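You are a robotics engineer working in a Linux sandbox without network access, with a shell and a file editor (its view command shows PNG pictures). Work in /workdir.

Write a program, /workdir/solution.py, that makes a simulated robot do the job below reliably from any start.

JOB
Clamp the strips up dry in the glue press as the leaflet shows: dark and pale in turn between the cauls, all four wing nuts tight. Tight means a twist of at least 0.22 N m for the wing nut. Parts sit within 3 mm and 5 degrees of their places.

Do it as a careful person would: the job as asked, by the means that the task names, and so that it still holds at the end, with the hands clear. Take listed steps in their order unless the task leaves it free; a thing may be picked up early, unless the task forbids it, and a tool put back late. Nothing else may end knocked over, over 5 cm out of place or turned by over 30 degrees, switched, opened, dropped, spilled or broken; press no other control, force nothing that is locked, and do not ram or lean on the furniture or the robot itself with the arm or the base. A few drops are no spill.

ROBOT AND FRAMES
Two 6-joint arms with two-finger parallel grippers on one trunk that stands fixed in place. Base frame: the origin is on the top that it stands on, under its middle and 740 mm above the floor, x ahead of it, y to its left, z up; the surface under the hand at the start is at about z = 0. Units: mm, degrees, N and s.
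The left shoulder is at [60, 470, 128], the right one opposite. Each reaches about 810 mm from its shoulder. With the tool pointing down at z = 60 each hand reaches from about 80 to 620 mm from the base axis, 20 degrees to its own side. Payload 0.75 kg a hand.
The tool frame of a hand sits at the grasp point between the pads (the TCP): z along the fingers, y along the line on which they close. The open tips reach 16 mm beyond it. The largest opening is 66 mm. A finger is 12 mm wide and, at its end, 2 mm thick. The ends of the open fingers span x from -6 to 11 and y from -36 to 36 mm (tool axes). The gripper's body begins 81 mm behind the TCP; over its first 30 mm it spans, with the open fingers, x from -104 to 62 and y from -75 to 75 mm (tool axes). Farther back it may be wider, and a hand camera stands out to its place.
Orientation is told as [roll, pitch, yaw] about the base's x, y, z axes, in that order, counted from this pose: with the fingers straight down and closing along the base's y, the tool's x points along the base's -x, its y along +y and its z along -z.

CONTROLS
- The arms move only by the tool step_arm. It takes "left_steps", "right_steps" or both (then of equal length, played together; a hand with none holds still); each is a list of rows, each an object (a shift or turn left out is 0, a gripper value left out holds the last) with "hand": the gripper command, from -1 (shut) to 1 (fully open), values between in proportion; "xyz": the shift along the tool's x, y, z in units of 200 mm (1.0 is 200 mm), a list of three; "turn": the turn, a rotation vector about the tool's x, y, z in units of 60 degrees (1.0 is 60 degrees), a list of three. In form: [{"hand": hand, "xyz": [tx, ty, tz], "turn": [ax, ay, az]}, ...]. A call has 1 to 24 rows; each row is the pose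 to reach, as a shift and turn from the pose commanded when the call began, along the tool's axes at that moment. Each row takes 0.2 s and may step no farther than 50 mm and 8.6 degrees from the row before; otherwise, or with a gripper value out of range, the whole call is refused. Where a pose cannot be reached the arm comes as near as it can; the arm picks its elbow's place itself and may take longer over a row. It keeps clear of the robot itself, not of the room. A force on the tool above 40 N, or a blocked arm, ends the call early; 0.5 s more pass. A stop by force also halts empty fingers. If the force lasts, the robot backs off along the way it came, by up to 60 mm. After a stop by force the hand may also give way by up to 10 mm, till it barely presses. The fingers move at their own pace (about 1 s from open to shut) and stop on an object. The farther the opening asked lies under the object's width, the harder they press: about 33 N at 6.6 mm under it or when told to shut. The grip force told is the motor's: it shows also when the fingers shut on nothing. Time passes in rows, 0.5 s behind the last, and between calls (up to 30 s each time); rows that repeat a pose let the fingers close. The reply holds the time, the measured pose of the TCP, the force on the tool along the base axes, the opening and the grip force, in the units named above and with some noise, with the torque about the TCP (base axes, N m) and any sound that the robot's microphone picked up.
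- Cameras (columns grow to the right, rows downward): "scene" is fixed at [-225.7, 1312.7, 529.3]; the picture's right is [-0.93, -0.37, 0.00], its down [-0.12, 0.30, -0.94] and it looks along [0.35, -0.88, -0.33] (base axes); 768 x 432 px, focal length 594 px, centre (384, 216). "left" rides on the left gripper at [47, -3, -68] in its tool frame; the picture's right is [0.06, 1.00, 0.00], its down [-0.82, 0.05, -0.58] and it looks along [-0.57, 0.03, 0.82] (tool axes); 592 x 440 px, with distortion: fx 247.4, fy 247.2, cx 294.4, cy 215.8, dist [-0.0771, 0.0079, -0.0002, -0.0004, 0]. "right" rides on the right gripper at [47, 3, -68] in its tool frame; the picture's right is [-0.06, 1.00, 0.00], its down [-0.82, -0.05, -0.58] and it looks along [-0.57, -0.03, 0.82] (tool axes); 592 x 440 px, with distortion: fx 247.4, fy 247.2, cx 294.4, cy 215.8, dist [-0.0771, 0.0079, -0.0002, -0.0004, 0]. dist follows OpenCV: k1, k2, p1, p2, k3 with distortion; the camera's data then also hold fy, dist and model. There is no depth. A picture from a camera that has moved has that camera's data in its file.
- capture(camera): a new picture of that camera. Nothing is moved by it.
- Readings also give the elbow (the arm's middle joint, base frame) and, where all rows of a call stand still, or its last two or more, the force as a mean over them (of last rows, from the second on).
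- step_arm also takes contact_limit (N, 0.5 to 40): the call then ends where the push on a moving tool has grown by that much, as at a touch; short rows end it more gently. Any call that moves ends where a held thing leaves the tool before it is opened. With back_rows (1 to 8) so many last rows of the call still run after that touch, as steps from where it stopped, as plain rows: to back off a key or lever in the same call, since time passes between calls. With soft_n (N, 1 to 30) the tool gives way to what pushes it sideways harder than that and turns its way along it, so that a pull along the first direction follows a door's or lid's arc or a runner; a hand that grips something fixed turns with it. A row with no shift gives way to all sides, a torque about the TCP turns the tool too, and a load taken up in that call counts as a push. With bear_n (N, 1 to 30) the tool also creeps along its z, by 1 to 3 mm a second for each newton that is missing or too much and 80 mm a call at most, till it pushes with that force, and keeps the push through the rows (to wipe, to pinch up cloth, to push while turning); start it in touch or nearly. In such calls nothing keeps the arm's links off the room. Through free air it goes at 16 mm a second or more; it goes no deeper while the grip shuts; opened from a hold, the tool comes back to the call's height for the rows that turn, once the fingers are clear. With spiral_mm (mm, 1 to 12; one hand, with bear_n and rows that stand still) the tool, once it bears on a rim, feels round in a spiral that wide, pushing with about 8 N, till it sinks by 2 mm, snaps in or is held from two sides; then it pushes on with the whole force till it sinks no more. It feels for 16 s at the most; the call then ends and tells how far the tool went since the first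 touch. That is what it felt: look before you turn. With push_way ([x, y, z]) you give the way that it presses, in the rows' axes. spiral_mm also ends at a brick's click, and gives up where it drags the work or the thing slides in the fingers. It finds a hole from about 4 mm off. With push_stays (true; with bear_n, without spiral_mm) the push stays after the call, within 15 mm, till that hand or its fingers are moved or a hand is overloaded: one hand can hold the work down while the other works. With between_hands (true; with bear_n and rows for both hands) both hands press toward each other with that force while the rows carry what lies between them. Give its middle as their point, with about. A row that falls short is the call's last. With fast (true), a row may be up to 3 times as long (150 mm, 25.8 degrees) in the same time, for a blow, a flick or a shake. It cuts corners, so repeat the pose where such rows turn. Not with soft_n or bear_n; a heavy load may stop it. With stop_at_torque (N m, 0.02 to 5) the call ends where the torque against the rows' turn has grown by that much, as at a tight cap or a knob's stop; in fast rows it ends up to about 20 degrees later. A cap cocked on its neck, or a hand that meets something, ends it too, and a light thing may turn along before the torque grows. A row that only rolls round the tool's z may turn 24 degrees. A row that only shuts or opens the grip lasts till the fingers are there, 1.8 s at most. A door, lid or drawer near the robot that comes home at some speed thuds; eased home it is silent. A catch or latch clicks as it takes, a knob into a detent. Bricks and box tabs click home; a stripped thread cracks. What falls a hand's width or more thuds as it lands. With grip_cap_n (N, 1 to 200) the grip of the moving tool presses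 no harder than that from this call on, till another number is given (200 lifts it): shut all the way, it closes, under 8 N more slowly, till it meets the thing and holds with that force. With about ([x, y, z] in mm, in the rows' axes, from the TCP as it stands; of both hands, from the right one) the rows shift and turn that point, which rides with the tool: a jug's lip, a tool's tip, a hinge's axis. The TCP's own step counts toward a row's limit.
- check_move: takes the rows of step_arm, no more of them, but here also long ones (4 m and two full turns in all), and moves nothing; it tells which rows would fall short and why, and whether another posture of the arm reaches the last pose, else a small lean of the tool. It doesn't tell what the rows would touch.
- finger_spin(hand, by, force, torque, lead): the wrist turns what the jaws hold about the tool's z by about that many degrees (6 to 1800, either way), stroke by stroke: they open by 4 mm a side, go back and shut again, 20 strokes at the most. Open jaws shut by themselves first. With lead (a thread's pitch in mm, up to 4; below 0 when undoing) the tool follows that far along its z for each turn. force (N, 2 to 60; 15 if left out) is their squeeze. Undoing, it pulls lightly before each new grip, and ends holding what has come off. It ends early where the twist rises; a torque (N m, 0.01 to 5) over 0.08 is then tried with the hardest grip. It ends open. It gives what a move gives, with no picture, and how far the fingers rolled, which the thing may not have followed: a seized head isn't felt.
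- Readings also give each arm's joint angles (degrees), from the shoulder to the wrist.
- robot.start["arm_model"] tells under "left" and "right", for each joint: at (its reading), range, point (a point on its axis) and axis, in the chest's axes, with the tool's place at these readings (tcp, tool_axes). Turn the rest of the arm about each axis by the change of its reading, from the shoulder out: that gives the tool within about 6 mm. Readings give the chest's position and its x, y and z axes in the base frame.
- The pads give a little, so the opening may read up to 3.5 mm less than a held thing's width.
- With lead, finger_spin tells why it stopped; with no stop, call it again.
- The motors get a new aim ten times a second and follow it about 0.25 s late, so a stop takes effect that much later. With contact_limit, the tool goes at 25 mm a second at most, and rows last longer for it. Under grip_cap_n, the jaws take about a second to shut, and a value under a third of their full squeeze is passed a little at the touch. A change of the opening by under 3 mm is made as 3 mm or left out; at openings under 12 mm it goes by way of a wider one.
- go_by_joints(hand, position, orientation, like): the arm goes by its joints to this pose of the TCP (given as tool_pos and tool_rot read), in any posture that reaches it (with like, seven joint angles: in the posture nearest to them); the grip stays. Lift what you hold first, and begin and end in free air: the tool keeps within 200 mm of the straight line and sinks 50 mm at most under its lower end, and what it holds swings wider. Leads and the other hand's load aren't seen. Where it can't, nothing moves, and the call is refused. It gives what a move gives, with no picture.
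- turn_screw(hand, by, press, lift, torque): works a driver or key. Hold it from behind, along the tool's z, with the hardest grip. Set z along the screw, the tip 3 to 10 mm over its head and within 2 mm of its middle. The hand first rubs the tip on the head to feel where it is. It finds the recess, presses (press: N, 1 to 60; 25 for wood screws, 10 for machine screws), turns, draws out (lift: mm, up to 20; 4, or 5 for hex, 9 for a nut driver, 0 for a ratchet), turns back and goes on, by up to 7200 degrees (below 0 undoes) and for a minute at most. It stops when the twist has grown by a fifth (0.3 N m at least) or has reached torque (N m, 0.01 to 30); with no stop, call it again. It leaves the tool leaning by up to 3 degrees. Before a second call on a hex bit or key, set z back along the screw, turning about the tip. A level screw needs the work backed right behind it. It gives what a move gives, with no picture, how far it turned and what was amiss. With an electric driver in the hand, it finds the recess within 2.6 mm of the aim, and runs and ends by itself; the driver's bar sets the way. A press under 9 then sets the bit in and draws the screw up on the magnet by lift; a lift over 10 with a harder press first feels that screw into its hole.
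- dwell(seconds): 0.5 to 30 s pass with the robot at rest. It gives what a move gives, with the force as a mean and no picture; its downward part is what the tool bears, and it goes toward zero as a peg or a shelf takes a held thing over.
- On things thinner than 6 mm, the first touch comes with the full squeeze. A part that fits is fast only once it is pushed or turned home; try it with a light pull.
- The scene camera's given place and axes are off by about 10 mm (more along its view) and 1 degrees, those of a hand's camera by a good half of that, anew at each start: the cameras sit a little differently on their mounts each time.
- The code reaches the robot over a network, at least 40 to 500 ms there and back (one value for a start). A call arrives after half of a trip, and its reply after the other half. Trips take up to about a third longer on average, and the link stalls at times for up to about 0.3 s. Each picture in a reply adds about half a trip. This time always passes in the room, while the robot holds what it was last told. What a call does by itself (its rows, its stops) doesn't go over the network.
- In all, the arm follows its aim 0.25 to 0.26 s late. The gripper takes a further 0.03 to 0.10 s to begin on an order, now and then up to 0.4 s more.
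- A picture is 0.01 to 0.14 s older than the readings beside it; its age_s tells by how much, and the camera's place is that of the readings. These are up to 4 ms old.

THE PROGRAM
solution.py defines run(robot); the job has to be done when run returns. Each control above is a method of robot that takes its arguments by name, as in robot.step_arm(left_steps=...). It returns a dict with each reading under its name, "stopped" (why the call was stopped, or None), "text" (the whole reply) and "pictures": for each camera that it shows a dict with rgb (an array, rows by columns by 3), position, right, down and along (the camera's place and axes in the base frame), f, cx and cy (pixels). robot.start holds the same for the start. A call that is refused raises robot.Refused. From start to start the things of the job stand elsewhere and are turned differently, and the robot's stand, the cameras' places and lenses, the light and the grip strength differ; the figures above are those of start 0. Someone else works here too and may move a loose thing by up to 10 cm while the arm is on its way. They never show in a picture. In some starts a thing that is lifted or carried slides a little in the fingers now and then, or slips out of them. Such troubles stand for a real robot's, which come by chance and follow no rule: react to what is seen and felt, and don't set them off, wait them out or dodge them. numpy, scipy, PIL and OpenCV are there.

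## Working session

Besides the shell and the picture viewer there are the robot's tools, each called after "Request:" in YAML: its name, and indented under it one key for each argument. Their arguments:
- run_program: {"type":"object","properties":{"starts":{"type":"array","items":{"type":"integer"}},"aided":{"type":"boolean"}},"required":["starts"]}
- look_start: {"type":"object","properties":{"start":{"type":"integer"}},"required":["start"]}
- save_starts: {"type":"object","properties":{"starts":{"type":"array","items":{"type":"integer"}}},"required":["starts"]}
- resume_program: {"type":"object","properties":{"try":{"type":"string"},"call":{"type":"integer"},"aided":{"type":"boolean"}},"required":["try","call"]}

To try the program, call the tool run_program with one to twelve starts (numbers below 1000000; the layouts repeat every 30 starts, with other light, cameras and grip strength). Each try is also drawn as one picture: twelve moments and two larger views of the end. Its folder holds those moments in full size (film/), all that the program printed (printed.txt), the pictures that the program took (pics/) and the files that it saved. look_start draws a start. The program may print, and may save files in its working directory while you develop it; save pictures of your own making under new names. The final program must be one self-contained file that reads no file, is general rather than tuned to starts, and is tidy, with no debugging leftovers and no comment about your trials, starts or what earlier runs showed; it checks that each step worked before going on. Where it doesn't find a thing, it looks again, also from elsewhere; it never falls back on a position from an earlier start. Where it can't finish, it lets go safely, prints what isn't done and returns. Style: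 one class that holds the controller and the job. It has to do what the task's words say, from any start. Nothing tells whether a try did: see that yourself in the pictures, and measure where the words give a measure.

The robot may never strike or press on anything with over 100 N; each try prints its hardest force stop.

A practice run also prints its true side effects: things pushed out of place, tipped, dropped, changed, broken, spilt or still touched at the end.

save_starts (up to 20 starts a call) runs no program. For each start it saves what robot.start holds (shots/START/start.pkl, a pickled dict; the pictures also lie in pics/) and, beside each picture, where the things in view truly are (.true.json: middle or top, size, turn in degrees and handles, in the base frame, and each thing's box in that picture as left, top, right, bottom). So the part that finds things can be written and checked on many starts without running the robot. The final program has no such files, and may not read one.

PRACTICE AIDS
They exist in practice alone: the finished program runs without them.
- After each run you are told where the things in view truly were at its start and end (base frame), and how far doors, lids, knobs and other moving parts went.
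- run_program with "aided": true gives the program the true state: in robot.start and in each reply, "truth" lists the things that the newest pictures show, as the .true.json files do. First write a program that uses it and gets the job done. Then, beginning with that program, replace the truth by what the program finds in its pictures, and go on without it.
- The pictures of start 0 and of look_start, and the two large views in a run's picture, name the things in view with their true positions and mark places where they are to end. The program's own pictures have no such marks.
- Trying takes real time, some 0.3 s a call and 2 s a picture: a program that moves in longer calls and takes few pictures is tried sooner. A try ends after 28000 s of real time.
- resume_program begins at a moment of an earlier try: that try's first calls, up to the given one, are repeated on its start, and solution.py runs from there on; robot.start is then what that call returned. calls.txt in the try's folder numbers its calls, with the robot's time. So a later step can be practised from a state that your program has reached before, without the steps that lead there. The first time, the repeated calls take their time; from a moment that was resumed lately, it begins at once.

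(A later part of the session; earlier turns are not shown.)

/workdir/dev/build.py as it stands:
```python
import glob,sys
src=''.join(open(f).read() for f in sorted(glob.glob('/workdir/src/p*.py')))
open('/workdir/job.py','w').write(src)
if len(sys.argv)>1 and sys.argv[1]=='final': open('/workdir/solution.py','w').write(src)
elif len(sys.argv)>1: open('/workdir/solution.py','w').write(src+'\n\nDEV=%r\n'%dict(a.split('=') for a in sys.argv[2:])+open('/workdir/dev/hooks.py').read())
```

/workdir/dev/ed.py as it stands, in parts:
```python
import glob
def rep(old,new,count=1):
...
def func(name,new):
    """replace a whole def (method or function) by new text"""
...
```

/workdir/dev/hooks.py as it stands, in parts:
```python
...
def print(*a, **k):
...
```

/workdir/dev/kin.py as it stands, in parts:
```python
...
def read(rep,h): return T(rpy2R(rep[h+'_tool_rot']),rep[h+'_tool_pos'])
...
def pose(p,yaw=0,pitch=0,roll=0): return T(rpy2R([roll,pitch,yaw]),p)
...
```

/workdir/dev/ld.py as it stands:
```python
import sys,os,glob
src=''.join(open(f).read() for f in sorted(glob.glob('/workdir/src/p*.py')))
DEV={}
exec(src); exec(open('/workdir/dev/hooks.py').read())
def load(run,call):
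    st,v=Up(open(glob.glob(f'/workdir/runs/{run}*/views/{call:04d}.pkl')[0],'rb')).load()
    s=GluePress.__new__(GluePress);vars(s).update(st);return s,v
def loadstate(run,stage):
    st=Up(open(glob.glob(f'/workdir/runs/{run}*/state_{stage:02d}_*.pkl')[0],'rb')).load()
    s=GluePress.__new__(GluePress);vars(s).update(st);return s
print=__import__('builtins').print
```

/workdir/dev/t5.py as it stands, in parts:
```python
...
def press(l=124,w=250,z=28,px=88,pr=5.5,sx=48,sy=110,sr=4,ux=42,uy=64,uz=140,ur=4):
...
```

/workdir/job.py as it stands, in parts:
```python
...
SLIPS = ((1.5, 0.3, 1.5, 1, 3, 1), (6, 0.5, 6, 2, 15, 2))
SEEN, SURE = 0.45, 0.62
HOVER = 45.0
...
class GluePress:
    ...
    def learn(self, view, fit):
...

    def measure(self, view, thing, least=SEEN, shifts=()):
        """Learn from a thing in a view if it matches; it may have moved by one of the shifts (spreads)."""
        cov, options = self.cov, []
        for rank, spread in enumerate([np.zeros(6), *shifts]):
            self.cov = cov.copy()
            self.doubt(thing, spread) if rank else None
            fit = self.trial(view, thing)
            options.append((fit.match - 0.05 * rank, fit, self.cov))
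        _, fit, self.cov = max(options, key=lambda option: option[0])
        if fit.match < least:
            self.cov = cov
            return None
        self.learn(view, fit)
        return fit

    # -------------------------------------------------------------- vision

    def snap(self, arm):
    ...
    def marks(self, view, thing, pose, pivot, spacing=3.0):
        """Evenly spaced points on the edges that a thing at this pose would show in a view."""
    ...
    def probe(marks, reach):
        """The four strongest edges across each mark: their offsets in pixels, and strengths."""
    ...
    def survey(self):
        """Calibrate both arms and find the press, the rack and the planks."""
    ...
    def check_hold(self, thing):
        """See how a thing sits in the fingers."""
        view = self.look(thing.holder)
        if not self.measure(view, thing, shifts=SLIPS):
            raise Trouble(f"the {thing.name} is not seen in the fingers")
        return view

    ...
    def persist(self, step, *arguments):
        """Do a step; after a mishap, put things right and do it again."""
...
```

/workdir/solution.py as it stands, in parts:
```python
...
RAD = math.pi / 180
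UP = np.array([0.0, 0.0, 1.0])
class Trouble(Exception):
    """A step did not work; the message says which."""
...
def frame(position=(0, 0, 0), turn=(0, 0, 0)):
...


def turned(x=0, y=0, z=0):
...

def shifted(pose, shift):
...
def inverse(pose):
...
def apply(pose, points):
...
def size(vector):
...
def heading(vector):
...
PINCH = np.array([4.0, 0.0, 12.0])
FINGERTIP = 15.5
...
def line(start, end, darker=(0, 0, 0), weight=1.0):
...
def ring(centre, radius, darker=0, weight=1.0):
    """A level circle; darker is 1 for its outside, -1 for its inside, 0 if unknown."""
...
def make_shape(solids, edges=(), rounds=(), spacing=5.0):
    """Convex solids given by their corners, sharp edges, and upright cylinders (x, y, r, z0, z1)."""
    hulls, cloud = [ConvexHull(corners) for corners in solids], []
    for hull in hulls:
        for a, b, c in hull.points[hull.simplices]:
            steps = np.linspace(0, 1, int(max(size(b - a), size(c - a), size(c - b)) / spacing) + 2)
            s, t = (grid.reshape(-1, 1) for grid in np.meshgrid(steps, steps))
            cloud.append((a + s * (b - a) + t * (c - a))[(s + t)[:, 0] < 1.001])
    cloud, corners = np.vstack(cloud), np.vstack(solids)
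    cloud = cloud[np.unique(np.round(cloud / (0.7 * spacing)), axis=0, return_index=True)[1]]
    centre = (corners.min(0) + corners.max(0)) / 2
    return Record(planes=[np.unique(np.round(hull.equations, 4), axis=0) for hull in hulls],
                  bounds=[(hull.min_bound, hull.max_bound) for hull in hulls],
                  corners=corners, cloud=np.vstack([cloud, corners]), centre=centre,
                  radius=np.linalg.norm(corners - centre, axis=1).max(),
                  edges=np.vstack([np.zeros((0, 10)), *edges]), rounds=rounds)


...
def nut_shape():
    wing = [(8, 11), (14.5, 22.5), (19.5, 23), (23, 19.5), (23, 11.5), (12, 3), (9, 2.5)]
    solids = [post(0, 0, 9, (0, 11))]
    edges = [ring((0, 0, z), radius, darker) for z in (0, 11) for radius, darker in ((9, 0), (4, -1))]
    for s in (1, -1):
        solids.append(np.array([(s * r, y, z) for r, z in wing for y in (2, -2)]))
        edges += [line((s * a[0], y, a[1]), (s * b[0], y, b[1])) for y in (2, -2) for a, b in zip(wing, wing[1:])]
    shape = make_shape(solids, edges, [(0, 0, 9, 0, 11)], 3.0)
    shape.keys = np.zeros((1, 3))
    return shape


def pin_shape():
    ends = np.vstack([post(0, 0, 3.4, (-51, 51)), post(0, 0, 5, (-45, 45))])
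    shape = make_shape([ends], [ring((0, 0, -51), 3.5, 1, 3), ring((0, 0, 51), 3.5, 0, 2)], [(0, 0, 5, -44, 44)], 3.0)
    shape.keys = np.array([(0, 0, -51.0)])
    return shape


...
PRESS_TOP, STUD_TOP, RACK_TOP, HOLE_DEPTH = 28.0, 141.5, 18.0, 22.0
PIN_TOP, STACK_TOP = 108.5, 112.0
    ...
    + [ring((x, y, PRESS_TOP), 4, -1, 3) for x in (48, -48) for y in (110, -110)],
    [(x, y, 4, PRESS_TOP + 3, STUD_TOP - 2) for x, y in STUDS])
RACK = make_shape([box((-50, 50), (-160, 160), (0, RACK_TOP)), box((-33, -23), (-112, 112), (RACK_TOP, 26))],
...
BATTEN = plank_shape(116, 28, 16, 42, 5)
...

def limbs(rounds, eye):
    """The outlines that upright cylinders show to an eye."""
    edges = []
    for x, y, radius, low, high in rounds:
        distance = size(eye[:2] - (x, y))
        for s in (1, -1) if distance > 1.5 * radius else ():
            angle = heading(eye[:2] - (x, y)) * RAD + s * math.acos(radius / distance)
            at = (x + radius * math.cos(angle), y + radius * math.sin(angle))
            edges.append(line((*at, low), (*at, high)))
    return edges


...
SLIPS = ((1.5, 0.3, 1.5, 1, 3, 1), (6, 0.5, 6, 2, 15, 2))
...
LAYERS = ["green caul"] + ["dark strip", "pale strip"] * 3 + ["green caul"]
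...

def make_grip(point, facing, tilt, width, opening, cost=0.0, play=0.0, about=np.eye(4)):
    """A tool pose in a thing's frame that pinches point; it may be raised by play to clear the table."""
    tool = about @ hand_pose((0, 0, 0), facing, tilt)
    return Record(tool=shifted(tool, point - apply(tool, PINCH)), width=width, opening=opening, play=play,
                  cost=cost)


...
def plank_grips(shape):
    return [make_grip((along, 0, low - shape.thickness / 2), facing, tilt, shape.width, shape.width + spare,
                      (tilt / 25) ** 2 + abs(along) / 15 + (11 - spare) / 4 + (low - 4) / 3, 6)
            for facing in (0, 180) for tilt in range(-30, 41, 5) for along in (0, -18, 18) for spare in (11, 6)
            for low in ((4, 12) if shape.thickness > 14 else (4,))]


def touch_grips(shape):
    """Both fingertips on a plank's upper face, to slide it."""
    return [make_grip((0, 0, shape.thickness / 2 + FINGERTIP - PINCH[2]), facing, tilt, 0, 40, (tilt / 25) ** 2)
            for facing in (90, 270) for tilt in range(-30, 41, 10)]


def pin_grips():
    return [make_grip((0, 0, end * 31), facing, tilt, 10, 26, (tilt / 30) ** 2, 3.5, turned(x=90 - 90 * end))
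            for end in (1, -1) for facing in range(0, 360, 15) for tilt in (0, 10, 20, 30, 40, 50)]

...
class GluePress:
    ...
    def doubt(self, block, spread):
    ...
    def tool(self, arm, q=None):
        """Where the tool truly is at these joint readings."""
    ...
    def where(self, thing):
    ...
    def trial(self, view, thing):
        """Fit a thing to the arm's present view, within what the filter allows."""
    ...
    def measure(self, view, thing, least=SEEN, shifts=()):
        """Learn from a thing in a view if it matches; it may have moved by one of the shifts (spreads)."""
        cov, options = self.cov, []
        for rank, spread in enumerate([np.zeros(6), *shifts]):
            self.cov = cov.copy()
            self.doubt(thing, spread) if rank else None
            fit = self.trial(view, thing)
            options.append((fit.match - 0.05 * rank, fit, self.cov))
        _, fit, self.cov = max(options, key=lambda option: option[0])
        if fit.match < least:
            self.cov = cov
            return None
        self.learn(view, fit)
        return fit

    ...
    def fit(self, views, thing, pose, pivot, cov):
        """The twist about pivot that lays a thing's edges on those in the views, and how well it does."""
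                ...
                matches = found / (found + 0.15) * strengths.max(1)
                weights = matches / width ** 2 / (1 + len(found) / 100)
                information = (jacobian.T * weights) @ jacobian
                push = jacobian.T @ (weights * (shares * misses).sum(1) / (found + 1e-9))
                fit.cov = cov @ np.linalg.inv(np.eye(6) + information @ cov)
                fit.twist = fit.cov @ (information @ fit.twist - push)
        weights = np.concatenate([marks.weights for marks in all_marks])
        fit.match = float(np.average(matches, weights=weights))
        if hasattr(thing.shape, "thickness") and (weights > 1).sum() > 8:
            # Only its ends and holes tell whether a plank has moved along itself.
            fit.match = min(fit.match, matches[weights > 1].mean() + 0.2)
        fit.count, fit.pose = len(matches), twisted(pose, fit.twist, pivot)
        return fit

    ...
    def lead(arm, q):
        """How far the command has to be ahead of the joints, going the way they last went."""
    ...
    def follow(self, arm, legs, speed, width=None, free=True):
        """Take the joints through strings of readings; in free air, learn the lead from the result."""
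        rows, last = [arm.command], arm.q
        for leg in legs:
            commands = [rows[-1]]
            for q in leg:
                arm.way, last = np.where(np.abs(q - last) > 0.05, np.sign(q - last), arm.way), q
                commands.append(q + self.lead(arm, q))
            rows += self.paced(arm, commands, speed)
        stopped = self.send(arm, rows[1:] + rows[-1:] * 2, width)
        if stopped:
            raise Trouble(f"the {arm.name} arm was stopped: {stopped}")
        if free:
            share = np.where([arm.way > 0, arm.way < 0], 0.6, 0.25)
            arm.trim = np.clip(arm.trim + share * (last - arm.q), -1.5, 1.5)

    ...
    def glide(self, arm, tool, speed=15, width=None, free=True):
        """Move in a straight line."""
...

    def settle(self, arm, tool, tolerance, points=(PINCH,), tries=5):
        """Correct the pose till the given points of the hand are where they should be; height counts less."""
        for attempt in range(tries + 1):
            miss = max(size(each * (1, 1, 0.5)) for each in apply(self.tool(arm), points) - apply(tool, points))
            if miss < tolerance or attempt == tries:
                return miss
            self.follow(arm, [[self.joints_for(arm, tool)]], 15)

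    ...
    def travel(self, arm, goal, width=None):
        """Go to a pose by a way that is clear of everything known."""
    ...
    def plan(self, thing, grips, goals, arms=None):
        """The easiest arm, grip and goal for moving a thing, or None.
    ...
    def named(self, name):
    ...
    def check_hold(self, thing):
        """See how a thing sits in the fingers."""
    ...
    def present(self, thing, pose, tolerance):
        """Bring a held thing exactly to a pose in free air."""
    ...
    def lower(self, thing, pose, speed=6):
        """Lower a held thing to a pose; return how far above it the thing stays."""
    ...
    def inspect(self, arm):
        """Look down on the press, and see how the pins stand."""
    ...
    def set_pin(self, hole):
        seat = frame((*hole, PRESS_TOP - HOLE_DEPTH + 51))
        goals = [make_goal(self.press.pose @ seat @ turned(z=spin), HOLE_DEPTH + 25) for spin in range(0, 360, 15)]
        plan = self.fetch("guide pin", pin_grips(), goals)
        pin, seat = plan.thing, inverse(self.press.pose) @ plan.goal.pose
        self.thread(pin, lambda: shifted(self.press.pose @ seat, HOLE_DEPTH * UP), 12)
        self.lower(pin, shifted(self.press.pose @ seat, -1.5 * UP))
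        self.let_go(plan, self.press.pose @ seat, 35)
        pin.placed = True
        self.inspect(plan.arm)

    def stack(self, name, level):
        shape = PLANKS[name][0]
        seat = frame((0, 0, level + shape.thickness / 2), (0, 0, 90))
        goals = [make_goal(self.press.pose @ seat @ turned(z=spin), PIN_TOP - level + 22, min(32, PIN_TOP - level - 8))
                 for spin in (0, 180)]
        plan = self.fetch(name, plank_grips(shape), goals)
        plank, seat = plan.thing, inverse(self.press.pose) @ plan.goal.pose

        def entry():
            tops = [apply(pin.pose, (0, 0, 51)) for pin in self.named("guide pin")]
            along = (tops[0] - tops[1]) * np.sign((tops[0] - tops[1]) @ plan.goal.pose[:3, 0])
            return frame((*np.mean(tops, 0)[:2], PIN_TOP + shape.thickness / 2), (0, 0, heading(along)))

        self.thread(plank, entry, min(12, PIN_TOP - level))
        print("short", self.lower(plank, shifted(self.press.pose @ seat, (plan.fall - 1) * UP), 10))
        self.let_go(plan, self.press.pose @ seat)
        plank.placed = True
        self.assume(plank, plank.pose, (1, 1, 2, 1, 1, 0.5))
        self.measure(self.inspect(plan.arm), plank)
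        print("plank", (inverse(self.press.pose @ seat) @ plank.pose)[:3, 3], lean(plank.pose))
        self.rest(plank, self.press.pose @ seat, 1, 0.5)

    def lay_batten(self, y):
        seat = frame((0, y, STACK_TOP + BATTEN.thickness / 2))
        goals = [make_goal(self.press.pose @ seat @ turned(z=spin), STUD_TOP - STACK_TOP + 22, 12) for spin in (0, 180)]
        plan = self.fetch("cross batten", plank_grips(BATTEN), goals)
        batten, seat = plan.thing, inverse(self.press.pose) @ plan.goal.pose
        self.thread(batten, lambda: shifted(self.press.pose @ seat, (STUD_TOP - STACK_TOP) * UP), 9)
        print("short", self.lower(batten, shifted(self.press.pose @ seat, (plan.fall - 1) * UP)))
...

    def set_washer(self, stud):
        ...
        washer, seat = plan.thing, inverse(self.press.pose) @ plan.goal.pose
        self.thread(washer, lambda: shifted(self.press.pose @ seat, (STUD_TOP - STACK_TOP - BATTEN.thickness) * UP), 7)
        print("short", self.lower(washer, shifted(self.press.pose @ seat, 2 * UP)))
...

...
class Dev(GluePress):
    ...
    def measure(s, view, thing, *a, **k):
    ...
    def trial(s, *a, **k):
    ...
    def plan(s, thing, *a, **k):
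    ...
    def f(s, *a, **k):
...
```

```bash
cd /workdir/dev; cat > m2.py <<'EOF'
import numpy as np
np.set_printoptions(precision=2,suppress=True,linewidth=220)
L=np.load('../runs/024_start3/wig.npy')
for i,l in enumerate(L[:36]):
    dc=l[19:25]-L[i-1,19:25]
    print(int(l[0]),'dq',l[7:13]-l[1:7],'dc',dc,'err',l[13:19]-l[7:13],'xyz',l[31:].round(1))
EOF
python3 m2.py; ls /workdir/start0; python3 - <<'EOF'
import pickle
s=pickle.load(open('/workdir/shots/0/start.pkl','rb'));print(s['text'][:1500]);print(s['arm_model']['left'])
EOF
```

```text
0 dq [-0.42 -0.01 -0.03  0.33  0.1  -0.51] dc [-0.64  1.01 -1.22  0.04  0.52 -0.88] err [ 0.37 -0.04  0.08 -0.34 -0.24  0.56] xyz [-1.4 -1.4  0.1]
0 dq [-0.1  -0.22  0.28  0.3   0.18 -0.27] dc [ 0.27 -1.42  1.38 -0.04 -0.06  0.29] err [ 0.08  0.1   0.1  -0.29 -0.17  0.19] xyz [ 0.5 -0.2 -1.2]
0 dq [-0.18  0.1  -0.37  0.3   0.23 -0.3 ] dc [-0.1   1.36 -1.3   0.01  0.06 -0.11] err [ 0.16 -0.08  0.18 -0.31 -0.18  0.36] xyz [-0.3 -0.1 -0.1]
0 dq [-0.26  0.36 -0.64  0.33  0.35 -0.48] dc [-0.09  0.27 -0.46  0.02  0.17 -0.12] err [ 0.21  0.01 -0.06 -0.24 -0.24  0.37] xyz [-0.3 -1.5  0.5]
0 dq [-0.02 -0.09  0.48  0.21 -0.07 -0.14] dc [ 0.19 -1.25  1.44 -0.03 -0.51  0.23] err [ 0.04  0.11 -0.5  -0.29  0.16  0.17] xyz [ 1.2 -1.   2. ]
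0 dq [-0.29  0.03  0.25  0.32 -0.07 -0.43] dc [-0.25  0.13 -0.25  0.03  0.09 -0.26] err [ 0.23 -0.1  -0.12 -0.31  0.    0.39] xyz [-0.6 -0.8  1.7]
0 dq [ 0.03 -0.02  0.21  0.28  0.05 -0.13] dc [ 0.26 -0.12  0.09 -0.03  0.26  0.26] err [-0.05  0.05 -0.09 -0.26  0.06  0.02] xyz [1.3 0.5 0.2]
0 dq [-0.17 -0.42  0.36  0.29  0.01 -0.25] dc [-0.22 -0.37  0.27  0.03  0.08 -0.24] err [ 0.14  0.3  -0.15 -0.22 -0.05  0.23] xyz [ 0.1 -1.2 -1.6]
0 dq [ 0.55  0.26 -0.35  0.13  0.07  0.47] dc [ 1.09  1.72 -1.52 -0.09  0.02  1.3 ] err [ 0.08 -0.06  0.04 -0.16 -0.07  0.24] xyz [-0.1 -0.1  0.4]
0 dq [-0.66 -0.21  0.25  0.23 -0.02 -0.81] dc [-0.97 -1.44  1.32  0.07 -0.09 -1.17] err [ 0.24  0.19 -0.25 -0.3   0.11  0.31] xyz [-0.5 -1.1 -0.1]
0 dq [-0.55  0.56 -0.7   0.34  0.05 -0.65] dc [-0.32  1.91 -1.97  0.04  0.16 -0.34] err [ 0.2  -0.08  0.02 -0.31 -0.02  0.37] xyz [-0.6 -0.3  0.7]
0 dq [-0.34 -0.44  0.46  0.32  0.05 -0.52] dc [-0.14 -1.68  1.5   0.02  0.02 -0.15] err [ 0.26  0.03  0.17 -0.3  -0.15  0.36] xyz [-1.  -0.6 -1.1]
1 dq [ 0.38  0.25 -0.45  0.22  0.23  0.27] dc [ 1.04  1.45 -1.31 -0.08  0.08  1.24] err [-0.01  0.09 -0.31  0.08  0.04  0.08] xyz [ 0.3 -1.   1. ]
1 dq [-0.13 -0.11  0.58 -0.06 -0.31 -0.19] dc [-0.54 -1.19  1.3  -0.25 -0.47 -0.71] err [ 0.08 -0.03 -0.26 -0.12  0.03 -0.5 ] xyz [ 0.2 -0.9  1.7]
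1 dq [-0.07 -0.08  0.26  0.12  0.09  0.49] dc [ 0.01 -0.11 -0.    0.26  0.31  0.59] err [ 0.11  0.07  0.19  0.04 -0.26  0.36] xyz [-0.8 -0.8 -1.5]
1 dq [-0.22 -0.32  0.3  -0.03  0.01 -0.45] dc [-0.11 -0.24  0.49  0.01 -0.25 -0.69] err [ 0.12  0.05  0.17  0.07 -0.25 -0.32] xyz [-0.9 -0.9 -1.3]
1 dq [-0.28 -0.23 -0.14 -0.04  0.38  0.14] dc [-0.16 -0.17 -1.    0.02  0.13  0.42] err [ 0.14  0.06 -0.27  0.07 -0.11  0.13] xyz [-0.6 -2.   1.1]
1 dq [ 0.12 -0.21  0.72 -0.11 -0.16  0.16] dc [ 0.66 -0.15  1.48 -0.3  -0.47  0.29] err [ 0.09 -0.    0.11 -0.26 -0.38  0.48] xyz [ 0.5 -0.8 -0.3]
1 dq [-0.23  0.74 -1.62  0.29  1.13 -0.71] dc [-0.53  1.9  -2.53  0.29  0.95 -0.82] err [ 0.18  0.11 -0.15 -0.13  0.07 -0.37] xyz [-0.7 -0.9 -0. ]
1 dq [-0.01 -0.18  0.61  0.11 -0.44  0.58] dc [ 0.17 -1.24  1.48 -0.03 -0.56  0.82] err [-0.03  0.23 -0.06  0.05 -0.19  0.31] xyz [ 0.6 -0.9 -1.5]
1 dq [-0.11 -0.64  0.86 -0.04 -0.22 -0.41] dc [-0.14 -0.4   0.8   0.01 -0.41 -0.7 ] err [-0.01  0.02  0.12  0.19 -0.14 -0.67] xyz [-0.5 -0.3 -0.9]
1 dq [ 0.21 -0.17 -0.04 -0.21  0.24  0.87] dc [ 0.6  -0.15  0.08 -0.28  0.3   0.8 ] err [ 0.01  0.01  0.09 -0.37  0.02  0.33] xyz [ 0.9  0.9 -0.5]
1 dq [-0.29  0.04  0.17  0.4  -0.37 -0.57] dc [-0.68  0.05  0.27  0.29 -0.55 -0.84] err [ 0.11 -0.09  0.02  0.12  0.13 -0.17] xyz [-1.5 -0.1  0.5]
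1 dq [-0.16 -0.05 -0.2  -0.11  0.18  0.09] dc [-0.04 -0.14 -1.2  -0.25  0.51  0.52] err [ 0.14  0.   -0.06 -0.4   0.07  0.53] xyz [0.2 0.1 0.5]
2 dq [ 0.08 -0.03 -0.06  0.38  0.1  -0.32] dc [ 0.62 -0.03 -0.12  0.23  0.17 -0.39] err [-0.04 -0.03 -0.53  0.13  0.05 -0.78] xyz [ 0.6 -1.6  3.2]
2 dq [-0.16  0.6   0.18 -0.11 -0.29  0.61] dc [-0.59  1.73  0.67 -0.24 -0.44  0.43] err [ 0.03  0.06 -0.04 -0.09  0.1  -0.2 ] xyz [-0.   0.1 -0.3]
2 dq [ 0.15 -0.2  -0.4   0.08  0.5   0.32] dc [ 0.58 -1.31 -1.46  0.25  0.8   0.11] err [ 0.    0.13 -0.39  0.16 -0.01 -0.03] xyz [ 0.2 -1.6  1.1]
2 dq [ 0.05  0.27  0.36 -0.18 -0.35  0.12] dc [ 0.05  1.56  0.99 -0.27 -0.56  0.1 ] err [-0.03  0.14  0.18 -0.11 -0.02 -0.03] xyz [ 0.3  0.7 -2.1]
2 dq [-0.29 -0.69  0.5   0.15 -0.13 -0.28] dc [-0.72 -1.72  0.67  0.3  -0.16 -0.91] err [ 0.17  0.03  0.04 -0.02 -0.14 -0.66] xyz [-1.  -1.  -0.4]
2 dq [-0.   -0.1  -0.25  0.01  0.45  0.8 ] dc [ 0.17 -0.07 -1.23 -0.02  0.5   0.74] err [-0.07  0.09 -0.48  0.11  0.04 -0.1 ] xyz [ 0.9 -1.4  1.9]
2 dq [-0.07  0.09  0.37 -0.09 -0.13 -0.03] dc [-0.13  1.35  0.91 -0.24 -0.29 -0.13] err [ 0.08 -0.04  0.33 -0.19 -0.49 -0.02] xyz [ 0.2 -0.5 -1.2]
2 dq [ 0.05 -0.32  0.83  0.15 -0.28  0.24] dc [ 0.13 -1.52  1.15  0.23 -0.77  0.22] err [-0.07  0.01  0.09  0.09 -0.16 -0.03] xyz [ 0.3 -0.1 -0.6]
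2 dq [ 0.14  0.28 -0.76 -0.1   0.55  0.05] dc [ 0.47  1.45 -1.69 -0.26  0.59  0.02] err [-0.    0.2  -0.45 -0.18 -0.09 -0.06] xyz [ 1.5 -1.6  1.1]
2 dq [-0.02  0.04 -0.56  0.2   0.86 -0.05] dc [-0.02  0.24 -1.01  0.28  0.76 -0.71] err [ 0.1   0.21 -0.48 -0.03  0.21 -0.59] xyz [-0.1 -1.4  0.9]
2 dq [-0.14 -0.65  1.04  0.04 -0.33  0.56] dc [-0.44 -1.6   1.58  0.   -0.32  0.58] err [-0.01  0.12  0.01  0.12 -0.35  0.31] xyz [ 0.3 -1.3 -0.9]
2 dq [ 0.06  0.42 -0.02 -0.13 -0.16 -0.2 ] dc [ 0.45  1.7  -0.02 -0.28 -0.51 -0.49] err [ 0.    0.15  0.03 -0.15 -0.14 -0.3 ] xyz [ 0.7 -0.3 -1.3]
pics
t: 0.0
left_tool_pos: [302.7, 183.1, 273.8]
left_tool_rot: [0.9, 0.8, -0.2]
left_wrist_force: [0.4, -0.9, -0.3]
left_ft_torque: [-0.02, 0.01, -0.02]
left_width: 66.0
left_grasp_force: 0.1
left_joint angles: [49.8, 4.7, 0.0, 75.4, 0.1, 101.0, 49.6]
left_elbow: [114.0, 406.1, 422.0]
right_tool_pos: [323.1, -142.8, 273.0]
right_tool_rot: [-0.9, 0.8, 0.5]
right_wrist_force: [-0.1, 0.5, -1.0]
right_ft_torque: [-0.02, 0.0, 0.01]
right_width: 66.0
right_grasp_force: 0.0
right_joint angles: [51.2, 14.3, 0.0, 62.5, 0.1, 104.4, 50.7]
right_elbow: [141.9, -367.0, 404.0]
chest position: [-0.2, -0.1, 128.0]
chest axes: [[1.0, -0.0002, 0.0], [0.0002, 1.0, 0.0], [0.0, 0.0, 1.0]]
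{'at': [49.75, 4.74, 0.0, 75.45, 0.05, 101.03, 49.57], 'range': [[-175.0, 175.0], [-104.0, 70.0], [0.0, 0.0], [2.0, 178.0], [-175.0, 175.0], [-105.0, 126.0], [-175.0, 175.0]], 'point': [[60.0, 470.0, -48.0], [60.0, 470.0, 0.0], [60.0, 470.0, 0.0], [114.4, 405.8, 294.1], [241.7, 255.3, 328.2], [305.4, 180.1, 345.2], [303.9, 181.8, 240.5]], 'axis': [[0.0, 0.0, -1.0], [0.7632, 0.6461, 0.0], [0.0, 0.0, 0.0], [0.7632, 0.6461, 0.0], [-0.6367, 0.7521, -0.1704], [0.7634, 0.646, -0.0009], [0.0145, -0.0157, 0.9998]], 'slides': [False, False, False, False, False, False, False], 'tcp': [302.6, 183.3, 145.5], 'tool_axes': [[-0.9999, 0.0024, 0.0138], [0.0026, 0.9999, 0.0156], [-0.0137, 0.0157, -0.9998]]}
```

```bash
cd /workdir/runs; cut -c1-700 021_start0/printed.txt | grep -v settle | head -40; cut -c1-220 020_start0/printed.txt | grep -v settle | tail -22
```

```text
   [606] see wing nut: ok 0.72 n180 twist [-0.03  0.3   0.16  0.55 -1.05  0.16]
nut [ -0.14   0.2  131.93] head -53.4 lean 1.2
   [607] grip 43.8 force 33.4
shut [ -0.54   0.04 150.45] q6 99.7 cmd 99.8 F [1.9, -4.2, -0.2] T [0.05, 0.16, -0.05] w 43.8 None
94.8/0.9:0.14 88.1/0.2:0.13 82.7/0.8:0.13 76.3/0.4:0.08 70.2/0.4:0.14 64.3/0.4:0.07 58.0/0.2:0.14 52.0/0.2:0.12 46.2/0.3:0.09 40.2/0.4:0.09 34.1/0.2:0.15 28.3/0.4:0.15 22.1/0.2:0.14 16.3/0.4:0.12 10.1/0.3:0.1 4.6/0.8:0.15 -1.9/0.3:0.1 -7.5/0.6:0.16 -13.5/0.7:0.12 -19.6/0.6:0.12 -25.5/0.6:0.15 -31.4/0.8:0.11 -37.7/0.5:0.14 -43.8/0.4:0.12 -49.7/0.5:0.15 -55.5/0.7:0.1 -61.7/0.5:0.08 -68.0/0.2:0.09 -73.7/0.4:0.09 -79.6/0.5:0.12
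   [641] see wing nut: ok 0.72 n160 twist [ 0.09  0.46 -0.27  0.71 -1.27  0.66]
nut [ -0.05   0.26 131.12] head -52.7 lean 1.5
   [642] grip 43.8 force 33.1
shut [ -0.79  -0.76 151.94] q6 99.7 cmd 99.9 F [-5.1, 8.9, 0.5] T [-0.11, -0.19, -0.1] w 43.8 None
94.4/0.6:0.11 88.7/0.8:0.15 82.3/0.4:0.13 76.4/0.5:0.15 70.2/0.3:0.13 64.5/0.6:0.14 58.5/0.6:0.15 52.4/0.5:0.13 46.2/0.3:0.12 40.4/0.5:0.15 34.5/0.7:0.15 28.4/0.6:0.13 22.4/0.5:0.09 16.6/0.7:0.09 10.4/0.5:0.09 4.1/0.3:0.1 -1.8/0.4:0.13 -7.8/0.4:0.1 -14.0/0.1:0.14 -19.9/0.2:0.12 -25.7/0.4:0.15 -32.0/0.1:0.07 -37.8/0.3:0.1 -43.7/0.4:0.15 -49.8/0.4:0.1 -55.5/0.6:0.14 -62.0/0.1:0.12 -67.8/0.3:0.14 -73.2/0.9:0.12 -79.6/0.5:0.11
   [676] see wing nut: ok 0.71 n162 twist [ 0.12  0.47 -0.19  0.8  -1.21  0.71]
nut [ -0.02   0.27 130.37] head -52.0 lean 1.5
   [677] grip 43.8 force 32.3
shut [ -0.55  -0.27 149.62] q6 100.3 cmd 100.5 F [5.6, -9.2, -0.5] T [0.19, 0.28, -0.02] w 43.8 None
94.9/0.4:0.1 89.0/0.5:0.12 83.2/0.6:0.12 76.8/0.3:0.11 70.8/0.3:0.15 64.7/0.2:0.1 59.0/0.5:0.1 53.0/0.5:0.11 46.7/0.2:0.1 40.7/0.2:0.13 34.7/0.2:0.09 29.1/0.6:0.13 23.2/0.7:0.14 17.2/0.7:0.13 11.1/0.6:0.13 5.3/0.8:0.14 -0.8/0.7:0.12 -6.9/0.6:0.13 -12.8/0.6:0.14 -18.7/0.8:0.14 -25.2/0.3:0.13 -30.7/0.8:0.12 -36.9/0.6:0.13 -42.8/0.7:0.15 -48.8/0.7:0.12 -54.6/0.9:0.17 -60.8/0.7:0.18 -66.8/0.7:0.11 -73.0/0.4:0.14 -78.9/0.6:0.13
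   [711] see wing nut: ok 0.69 n159 twist [-0.04  0.34 -0.04  0.82 -0.56  1.  ]
nut [ -0.15   0.2  129.76] head -51.0 lean 1.0
   [712] grip 43.8 force 32.7
shut [ -0.23  -0.31 148.02] q6 100.9 cmd 101.2 F [-0.9, 2.5, 1.3] T [0.02, -0.07, 0.0] w 43.8 None
   [739] !! stopped in row 3 (left hand): the held thing left the tool; the commanded pose is now the measured one | 't: 1333.2\nleft_tool_pos: [291.1, 63.8, 147.6]\nleft_tool_rot: [0.5, -0.4, -120.6]\nleft_wrist_force: [1.8, -1.6, 0.7]\nleft_ft_torque: [0.21, 0.1, -0.03]\nleft_width: 27.6\nleft_grasp_force: 32.4\nleft_joint angles: [60.3, 21.9, 0.0, 75.1, 0.0, 82.4, -60.3]\nleft_elbow: [143.2, 324.9, 383.8]\nright_tool_pos: [319.0, -468.5, 280.2]\nright'
96.0/0.7:0.16 89.8/0.5:0.11 83.5/0.2:0.11 78.1/0.8:0.17 71.6/0.3:0.13 66.1/0.9:0.13 60.0/0.8:0.14 53.7/0.5:0.16 47.8/0.5:0.16 41.5/0.2:0.13 35.5/0.3:0.13 29.6/0.3:0.18 23.9/0.7:0.16 17.7/0.5:0.15 11.9/0.7:0.16 5.7/0.5:0.19 -0.4/0.4:0.15 -6.2/0.6:0.14 -12.3/0.5:0.18 -18.1/0.7:0.18 -24.5/0.3:0.19 -30.2/0.5:0.14 -36.3/0.4:0.18 -41.4/1.4:0.65 -48.0/0.8:0.2 -54.2/0.6:0.27 -60.3/0.0:-0.03 -66.0/0.3:0.05 -72.0/0.3:0.07 -77.8/0.5:0.14
   [748] see wing nut: NO 0.31 n155 twist [-0.23  0.11  0.61 -0.12 -0.57  5.06]
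nut [ -0.1   -0.02 129.16] head -51.0 lean 0.0
   [749] grip 16.0 force 32.8
shut [  0.36   0.28 149.05] q6 101.7 cmd 101.7 F [1.1, 0.9, 3.8] T [0.11, -0.02, -0.01] w 16.0 None
96.2/0.5:0.14 90.0/0.3:0.15 84.0/0.3:0.21 78.1/0.4:0.16 72.2/0.5:0.17 66.4/0.7:0.43 60.3/0.6:0.36 54.3/0.5:0.29 48.3/0.6:0.23 42.3/0.6:0.14 35.9/0.2:0.08 30.1/0.4:0.22 24.8/1.1:0.45 19.5/1.8:0.71 13.3/1.6:0.79
end [ -0.32  -0.54 148.19] q6 12.0 cmd 11.7 F [-0.7, 0.6, 0.4] T [-0.02, -0.09, 0.05] w 57.7 None
end: call 765 pics 5 wall 394 cpu 3
nut [ -0.06   0.12 134.31] head -56.2 lean 1.5
   [580] grip 43.8 force 32.7
shut [ -0.16  -0.05 153.6 ] q6 96.6 cmd 96.8 F [4.4, -7.5, -0.1] T [0.21, 0.05, 0.0] w 43.8 None
turned [ -0.36  -0.2  152.78] q6 -83.0 cmd -83.2 F [3.9, -7.3, 0.0] T [0.46, 0.33, 0.1] w 43.8 None
   [585] see wing nut: ok 0.73 n177 twist [ 0.03  0.36 -0.13  0.44 -1.17  0.81]
nut [ -0.1    0.2  133.62] head -55.4 lean 1.2
   [586] grip 43.8 force 32.5
shut [ -0.62  -0.24 153.72] q6 97.0 cmd 97.1 F [-0.3, 2.9, -0.3] T [0.03, -0.06, 0.01] w 43.8 None
turned [  0.03  -0.11 152.68] q6 -82.4 cmd -82.9 F [-2.4, 1.7, 0.7] T [-0.06, 0.05, 0.09] w 43.8 None
   [591] see wing nut: ok 0.72 n180 twist [-0.1   0.21  0.36  0.61 -0.82  0.96]
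nut [ -0.2    0.12 133.37] head -54.5 lean 1.0
   [592] grip 43.8 force 32.8
shut [ -0.95  -0.4  152.43] q6 97.6 cmd 97.9 F [4.1, -7.6, -0.3] T [0.26, 0.05, -0.16] w 43.8 None
turned [  0.52   0.29 151.68] q6 -81.5 cmd -82.1 F [4.7, -8.5, -0.2] T [0.48, 0.33, 0.15] w 43.8 None
   [598] see wing nut: ok 0.70 n178 twist [-0.05  0.37 -0.29  0.41 -0.74  0.83]
nut [ -0.17   0.21 132.52] head -53.6 lean 0.9
   [599] grip 43.8 force 33.4
shut [ -0.36  -0.04 153.04] q6 98.7 cmd 98.5 F [0.3, 0.5, 3.2] T [0.16, 0.03, 0.0] w 43.8 None
turned [ -0.39  -0.32 152.07] q6 -81.0 cmd -81.5 F [-2.6, 3.8, 0.0] T [0.26, 0.3, 0.11] w 43.8 None
   [604] see wing nut: ok 0.72 n182 twist [-0.02  0.18 -0.19  0.44 -1.12  0.09]
nut [ -0.13   0.09 131.76] head -53.5 lean 1.2
end: call 604 pics 11 wall 57 cpu 4
```

```bash
cd /workdir/dev; cat > e3.py <<'EOF'
from ed import *
# cones
rep('''    """Convex solids given by their corners, sharp edges, and upright cylinders (x, y, r, z0, z1)."""''',
    '''    """Convex solids given by their corners, sharp edges, and upright cones (x, y, r0, z0, r1, z1)."""''')
rep('[(0, 0, 9, 0, 11)]','[(0, 0, 9, 0, 9, 11)]')
rep('''[ring((0, 0, -51), 3.5, 1, 3), ring((0, 0, 51), 3.5, 0, 2)], [(0, 0, 5, -44, 44)], 3.0)''',
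'''[ring((0, 0, -51), 3.5, 1, 3), ring((0, 0, 51), 3.5)],
                       [(0, 0, 5, -44, 5, 44), (0, 0, 3.5, -51, 5, -45), (0, 0, 5, 45, 3.5, 51)], 3.0)''')
rep('[(x, y, 4, PRESS_TOP + 3, STUD_TOP - 2) for','[(x, y, 4, PRESS_TOP + 3, 4, STUD_TOP - 2) for')
func('limbs','''
def limbs(rounds, eye):
    """The outlines that upright cones show to an eye."""
    edges = []
    for x, y, low_radius, low, high_radius, high in rounds:
        share = (low_radius + (high_radius - low_radius) * (eye[2] - low) / (high - low)) / size(eye[:2] - (x, y))
        for s in (1, -1) if abs(share) < 0.8 else ():
            out = turned(z=heading(eye[:2] - (x, y)) + s * math.acos(share) / RAD)[:3, 0]
            edges.append(line((x, y, low) + low_radius * out, (x, y, high) + high_radius * out))
    return edges
''')
rep('''if hasattr(thing.shape, "thickness") and (weights > 1).sum() > 8:''','''if hasattr(thing.shape, "thickness") and not thing.placed and (weights > 1).sum() > 8:''')
rep('options.append((fit.match - 0.05 * rank, fit, self.cov))','options.append((fit.match - 0.06 * rank, fit, self.cov))')
# slack take-up
rep('''                arm.way, last = np.where(np.abs(q - last) > 0.05, np.sign(q - last), arm.way), q
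                commands.append(q + self.lead(arm, q))
''','''                way = np.where(np.abs(q - last) > 0.05, np.sign(q - last), arm.way)
                if (way != arm.way).any():
                    # Joints that turn back take up their friction before any of them moves on.
                    arm.way = way
                    commands.append(last + self.lead(arm, last))
                commands.append(q + self.lead(arm, q))
                last = q
''')
rep('points=(PINCH,), tries=5):','points=(PINCH,), tries=8):')
rep('each * (1, 1, 0.5)','each * (1, 1, 0.4)')
func('thread','''
    def poke(self, thing, entry, enough):
        """Lower a held thing gently from just above its entry pose; tell whether it sinks far enough."""
        self.present(thing, shifted(entry, 3 * UP), 0.8)
        for push in (5, 8):
            self.lower(thing, shifted(entry, -push * UP), 4)
            self.check_hold(thing)
            sunk = (apply(entry, thing.shape.keys) - apply(self.where(thing), thing.shape.keys))[:, 2]
            print("sunk", push, sunk, self.where(thing)[:3, 3] - entry[:3, 3])
            if sunk.min() > enough:
                return True
        return False

    def thread(self, thing, entries, enough=3.3):
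        """Start a held thing onto its posts or into its hole; entries() are its poses as it just meets them."""
        arm = thing.holder
        for attempt in range(6):
            self.travel(arm, shifted(entries()[0], 20 * UP) @ inverse(thing.pose))
            self.check_hold(thing)
            self.present(thing, shifted(entries()[0], 7 * UP), 1.5)
            self.check_hold(thing)
            if all(self.poke(thing, entry, enough) for entry in entries()):
                return
            self.glide(arm, shifted(self.tool(arm), 20 * UP), 8)
            if thing.name in LAYERS:
                self.inspect(arm)
        raise Trouble(f"the {thing.name} does not go in")
''')
rep('''self.thread(pin, lambda: shifted(self.press.pose @ seat, HOLE_DEPTH * UP), 12)''','''self.thread(pin, lambda: [shifted(self.press.pose @ seat, HOLE_DEPTH * UP)])''')
rep('''lambda: shifted(self.press.pose @ seat, (STUD_TOP - STACK_TOP) * UP), 9)''','''lambda: [shifted(self.press.pose @ seat, (STUD_TOP - STACK_TOP) * UP)])''')
rep('''lambda: shifted(self.press.pose @ seat, (STUD_TOP - STACK_TOP - BATTEN.thickness) * UP), 7)''','''lambda: [shifted(self.press.pose @ seat, (STUD_TOP - STACK_TOP - BATTEN.thickness) * UP)])''')
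rep('''
        def entry():
            tops = [apply(pin.pose, (0, 0, 51)) for pin in self.named("guide pin")]
            along = (tops[0] - tops[1]) * np.sign((tops[0] - tops[1]) @ plan.goal.pose[:3, 0])
            return frame((*np.mean(tops, 0)[:2], PIN_TOP + shape.thickness / 2), (0, 0, heading(along)))

        self.thread(plank, entry, min(12, PIN_TOP - level))
''','''        self.thread(plank, lambda: self.pin_entries(plan))
''')
rep('''    def stack(self, name, level):''','''    def pin_entries(self, plan):
        """A plank's poses as it meets the pins: both at once, or one after the other if they splay."""
        keys = plan.thing.shape.keys
        tops = sorted((np.r_[apply(pin.pose, (0, 0, 51))[:2], PIN_TOP] for pin in self.named("guide pin")),
                      key=lambda top: -top @ plan.goal.pose[:3, 0])
        level = turned(z=heading(tops[0] - tops[1]))
        if abs(size(tops[0] - tops[1]) - size(keys[0] - keys[1])) < 1.5:
            return [shifted(level, np.mean(tops - apply(level, keys), 0))]
        slanted = [level @ turned(y=slant) for slant in (3.5, 2.5)]
        return [shifted(pose, top - apply(pose, key)) for pose, top, key in zip(slanted, tops, keys)]

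    def stack(self, name, level):''')
rep('''def make_grip(point, facing, tilt, width, opening, cost=0.0, play=0.0, about=np.eye(4)):
    """A tool pose in a thing's frame that pinches point; it may be raised by play to clear the table."""''',
'''def make_grip(point, facing, tilt, width, opening, cost=0.0, play=0.0, about=np.eye(4)):
    """A tool pose in a thing's frame that pinches point; it may be raised by play to clear the table."""''')
rep('''            for facing in (0, 180) for tilt in range(-30, 41, 5) for along in (0, -18, 18) for spare in (11, 6)
            for low in ((4, 12) if shape.thickness > 14 else (4,))]''','''            for facing in (0, 180) for tilt in range(-30, 41, 5) for spare in (11, 6)
            for along in (0, -18, 18, -40, 40)[:5 if shape is BATTEN else 3] for low in (4, 12)[:1 + (shape is BATTEN)]]''')
func('touch_grips','''
def touch_grips(shape):
    """The fingertips on a plank's upper face, to slide it: spread along it, or shut."""
    top = shape.thickness / 2 + FINGERTIP - PINCH[2]
    return ([make_grip((0, 0, top), facing, tilt, 0, 40, (tilt / 25) ** 2)
             for facing in (90, 270) for tilt in range(-30, 41, 10)]
            + [make_grip((along, 0, top + 1), facing, tilt, 0, 4, 3 + (tilt / 25) ** 2 + abs(along) / 10)
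               for facing in range(0, 360, 30) for tilt in (-30, 0, 20, 40) for along in (0, -25, 25)])
''')
EOF
python3 e3.py; python3 build.py dev last=1; python3 -c "import ast;ast.parse(open('/workdir/solution.py').read())"
cat > p1.py <<'EOF'
from ld import *
for c in (76,78,81,87,89,92,100,102):
    s,v=load('023_start3',c)
    s.measure(v,s.press);pin=[t for t in s.things if t.holder][0]
    if c==76: P0=None
    out=[]
    cov=s.cov
    for sp in [np.zeros(6),*SLIPS]:
        s.cov=cov.copy();s.doubt(pin,sp);f=s.trial(v,pin);out.append(f'{f.match:.2f} n{f.count} {f.twist[:3].round(1)}')
    print(c,*out,sep=' | ')
EOF
python3 p1.py
```

```text
76 | 0.54 n88 [-0.3 -0.8 -0.1] | 0.53 n89 [-0.2 -0.9 -0.2] | 0.57 n83 [ 6.5 -4.9 -3. ]
78 | 0.57 n89 [ 0.1  0.  -0.1] | 0.57 n89 [ 0.3  0.  -0.2] | 0.53 n49 [ -3.7   0.1 -14.3]
81 | 0.59 n89 [ 0.1 -0.  -0.1] | 0.62 n89 [ 0.7  0.  -0.8] | 0.28 n35 [ 5.5  0.3 -2.6]
87 | 0.40 n84 [-0.1  0.1  0. ] | 0.51 n91 [0.  0.  1.3] | 0.28 n48 [ 8.8  0.8 -0.3]
89 | 0.41 n92 [ 0.2 -0.  -0.4] | 0.57 n94 [ 0.  -0.  -0.4] | 0.31 n40 [ 7.5  0.5 -3.9]
92 | 0.48 n93 [ 0.1  0.  -0.2] | 0.48 n93 [ 0.3  0.  -0.4] | 0.15 n33 [ 0.3  0.  -3. ]
100 | 0.40 n97 [ 0.6  0.  -0.4] | 0.43 n98 [ 1.4 -0.2 -1.3] | 0.45 n86 [ 1.2 -0.  -8.1]
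102 | 0.39 n117 [ 0.1 -0.2 -0.2] | 0.54 n122 [-1.5 -0.2 -4.9] | 0.52 n121 [ 2.3 -0.2 -2.7]
```

```bash
cd /workdir/dev; cat >> ld.py <<'EOF'
def draw(s,v,thing,pose,k=4,pad=25,box=None):
    m=s.marks(v,thing,pose,np.zeros(3));off,st=s.probe(m,3);sh=st*np.exp(-.5*(off/.7)**2);f=sh.sum(1);q=f/(f+.15)*st.max(1)
    x0,y0=np.maximum(m.pixels.min(0)-pad,0).astype(int);x1,y1=(m.pixels.max(0)+pad).astype(int)
    if box: x0,y0,x1,y1=box
    im=cv2.resize(np.ascontiguousarray(v.rgb[y0:y1,x0:x1,::-1]),None,fx=k,fy=k,interpolation=cv2.INTER_CUBIC)
    for u,a in zip((m.pixels-(x0,y0)+.5)*k-.5,q): cv2.circle(im,(int(u[0]*16),int(u[1]*16)),24,(0,int(255*min(1,2*a)),int(255*min(1,2-2*a))),-1,cv2.LINE_AA,4)
    return im
def show(ims,cols=99):
    h=max(i.shape[0] for i in ims);w=max(i.shape[1] for i in ims);cols=min(cols,len(ims))
    I=[np.pad(i,((0,h-i.shape[0]),(0,w-i.shape[1]),(0,0))) for i in ims]
    while len(I)%cols:I.append(0*I[0])
    cv2.imwrite('/workdir/v/m.png',np.vstack([np.hstack(I[i:i+cols]) for i in range(0,len(I),cols)]))
EOF
cat > p1.py <<'EOF'
from ld import *
I=[]
for run,c in (('023_start3',76),('023_start3',81),('023_start3',89),('023_start1',81),('023_start2',83),('023_start2',112)):
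    import glob
    c=min((int(f[-8:-4]) for f in glob.glob(f'/workdir/runs/{run}/views/*')),key=lambda n:abs(n-c))
    s,v=load(run,c)
    s.measure(v,s.press);pin=[t for t in s.things if t.holder][0]
    f=s.measure(v,pin,shifts=SLIPS[:1]);print(c,f.match);I.append(draw(s,v,pin,s.where(pin),4,15))
show(I)
EOF
python3 p1.py
```

```text
76 0.5417034265657531
81 0.5931460126723103
89 0.5714213803614251
82 0.619181478244399
83 0.6182812923981414
113 0.7620753252247482
```

View /workdir/v/m.png

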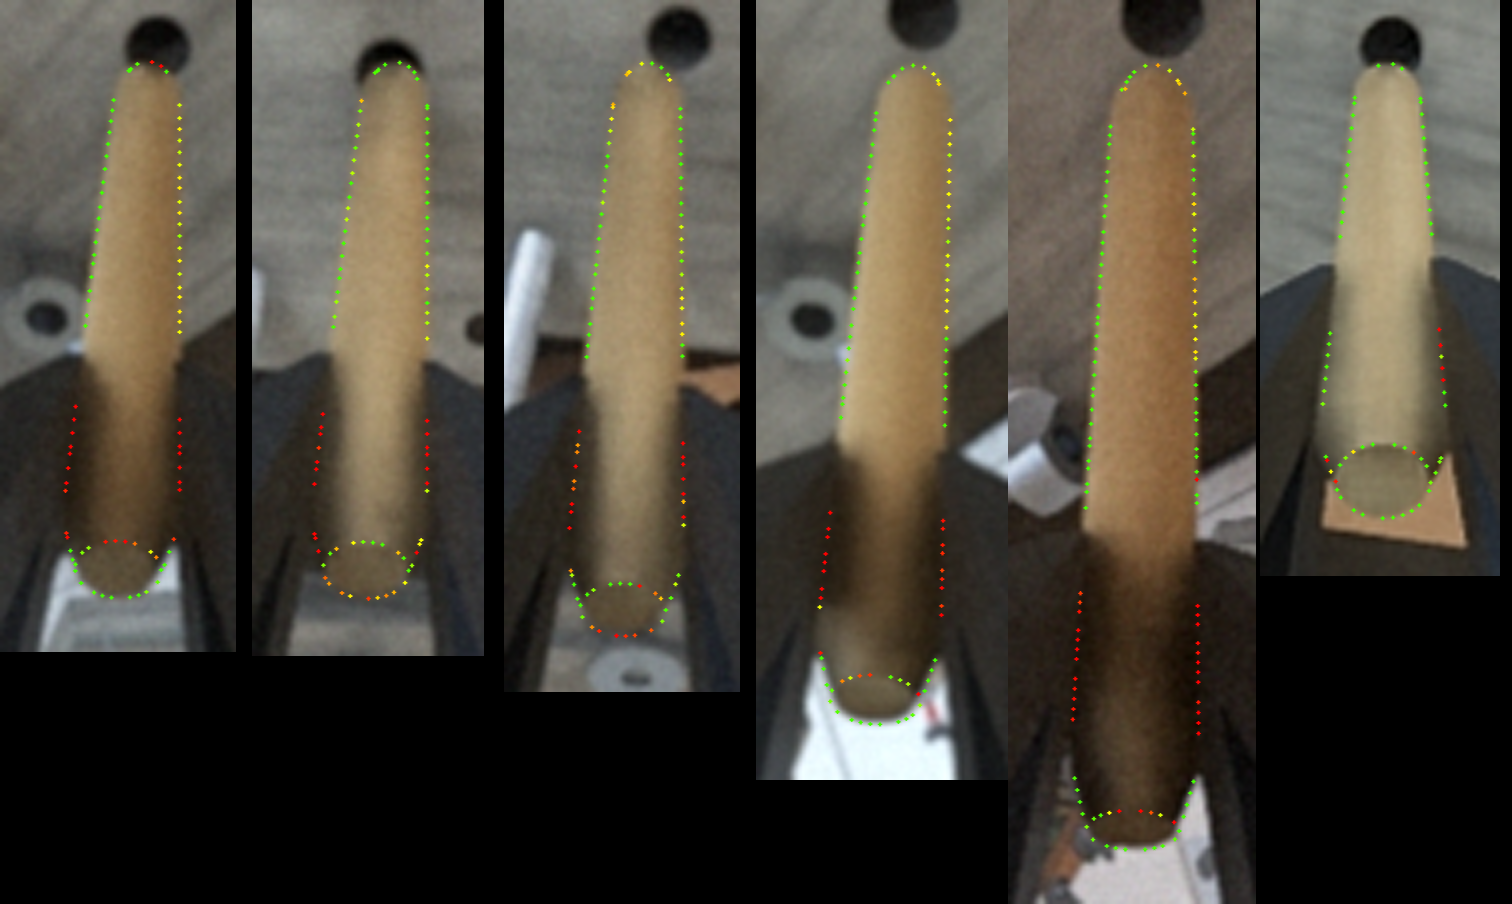

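```bash
cd /workdir/dev; cat > e4.py <<'EOF'
from ed import *
func('measure','''
    def measure(self, view, thing, least=SEEN, shifts=()):
        """Learn from a thing in a view if it matches; it may have moved by one of the shifts (spreads)."""
        cov, options = self.cov, []
        for rank, spread in enumerate([np.zeros(6), *shifts]):
            self.cov = cov.copy()
            self.doubt(thing, spread) if rank else None
            fit = self.trial(view, thing)
            share = min(1, (fit.count + 1) / (options[0][1].count + 1)) if rank else 1
            options.append((fit.match * share - 0.06 * rank, fit, self.cov))
        _, fit, self.cov = max(options, key=lambda option: option[0])
        if fit.match < least:
            self.cov = cov
            return None
        self.learn(view, fit)
        return fit
''')
rep('if not self.measure(view, thing, shifts=SLIPS):','if not self.measure(view, thing, FAINT, SLIPS):')
rep('SEEN, SURE = 0.45, 0.62','FAINT, SEEN, SURE = 0.32, 0.45, 0.62')
EOF
python3 e4.py; cat > x6.py <<'EOF'
s.survey();s.persist(s.find_nuts)
EOF
python3 build.py dev exp=/workdir/dev/x6.py
```

```text
(no output)
```

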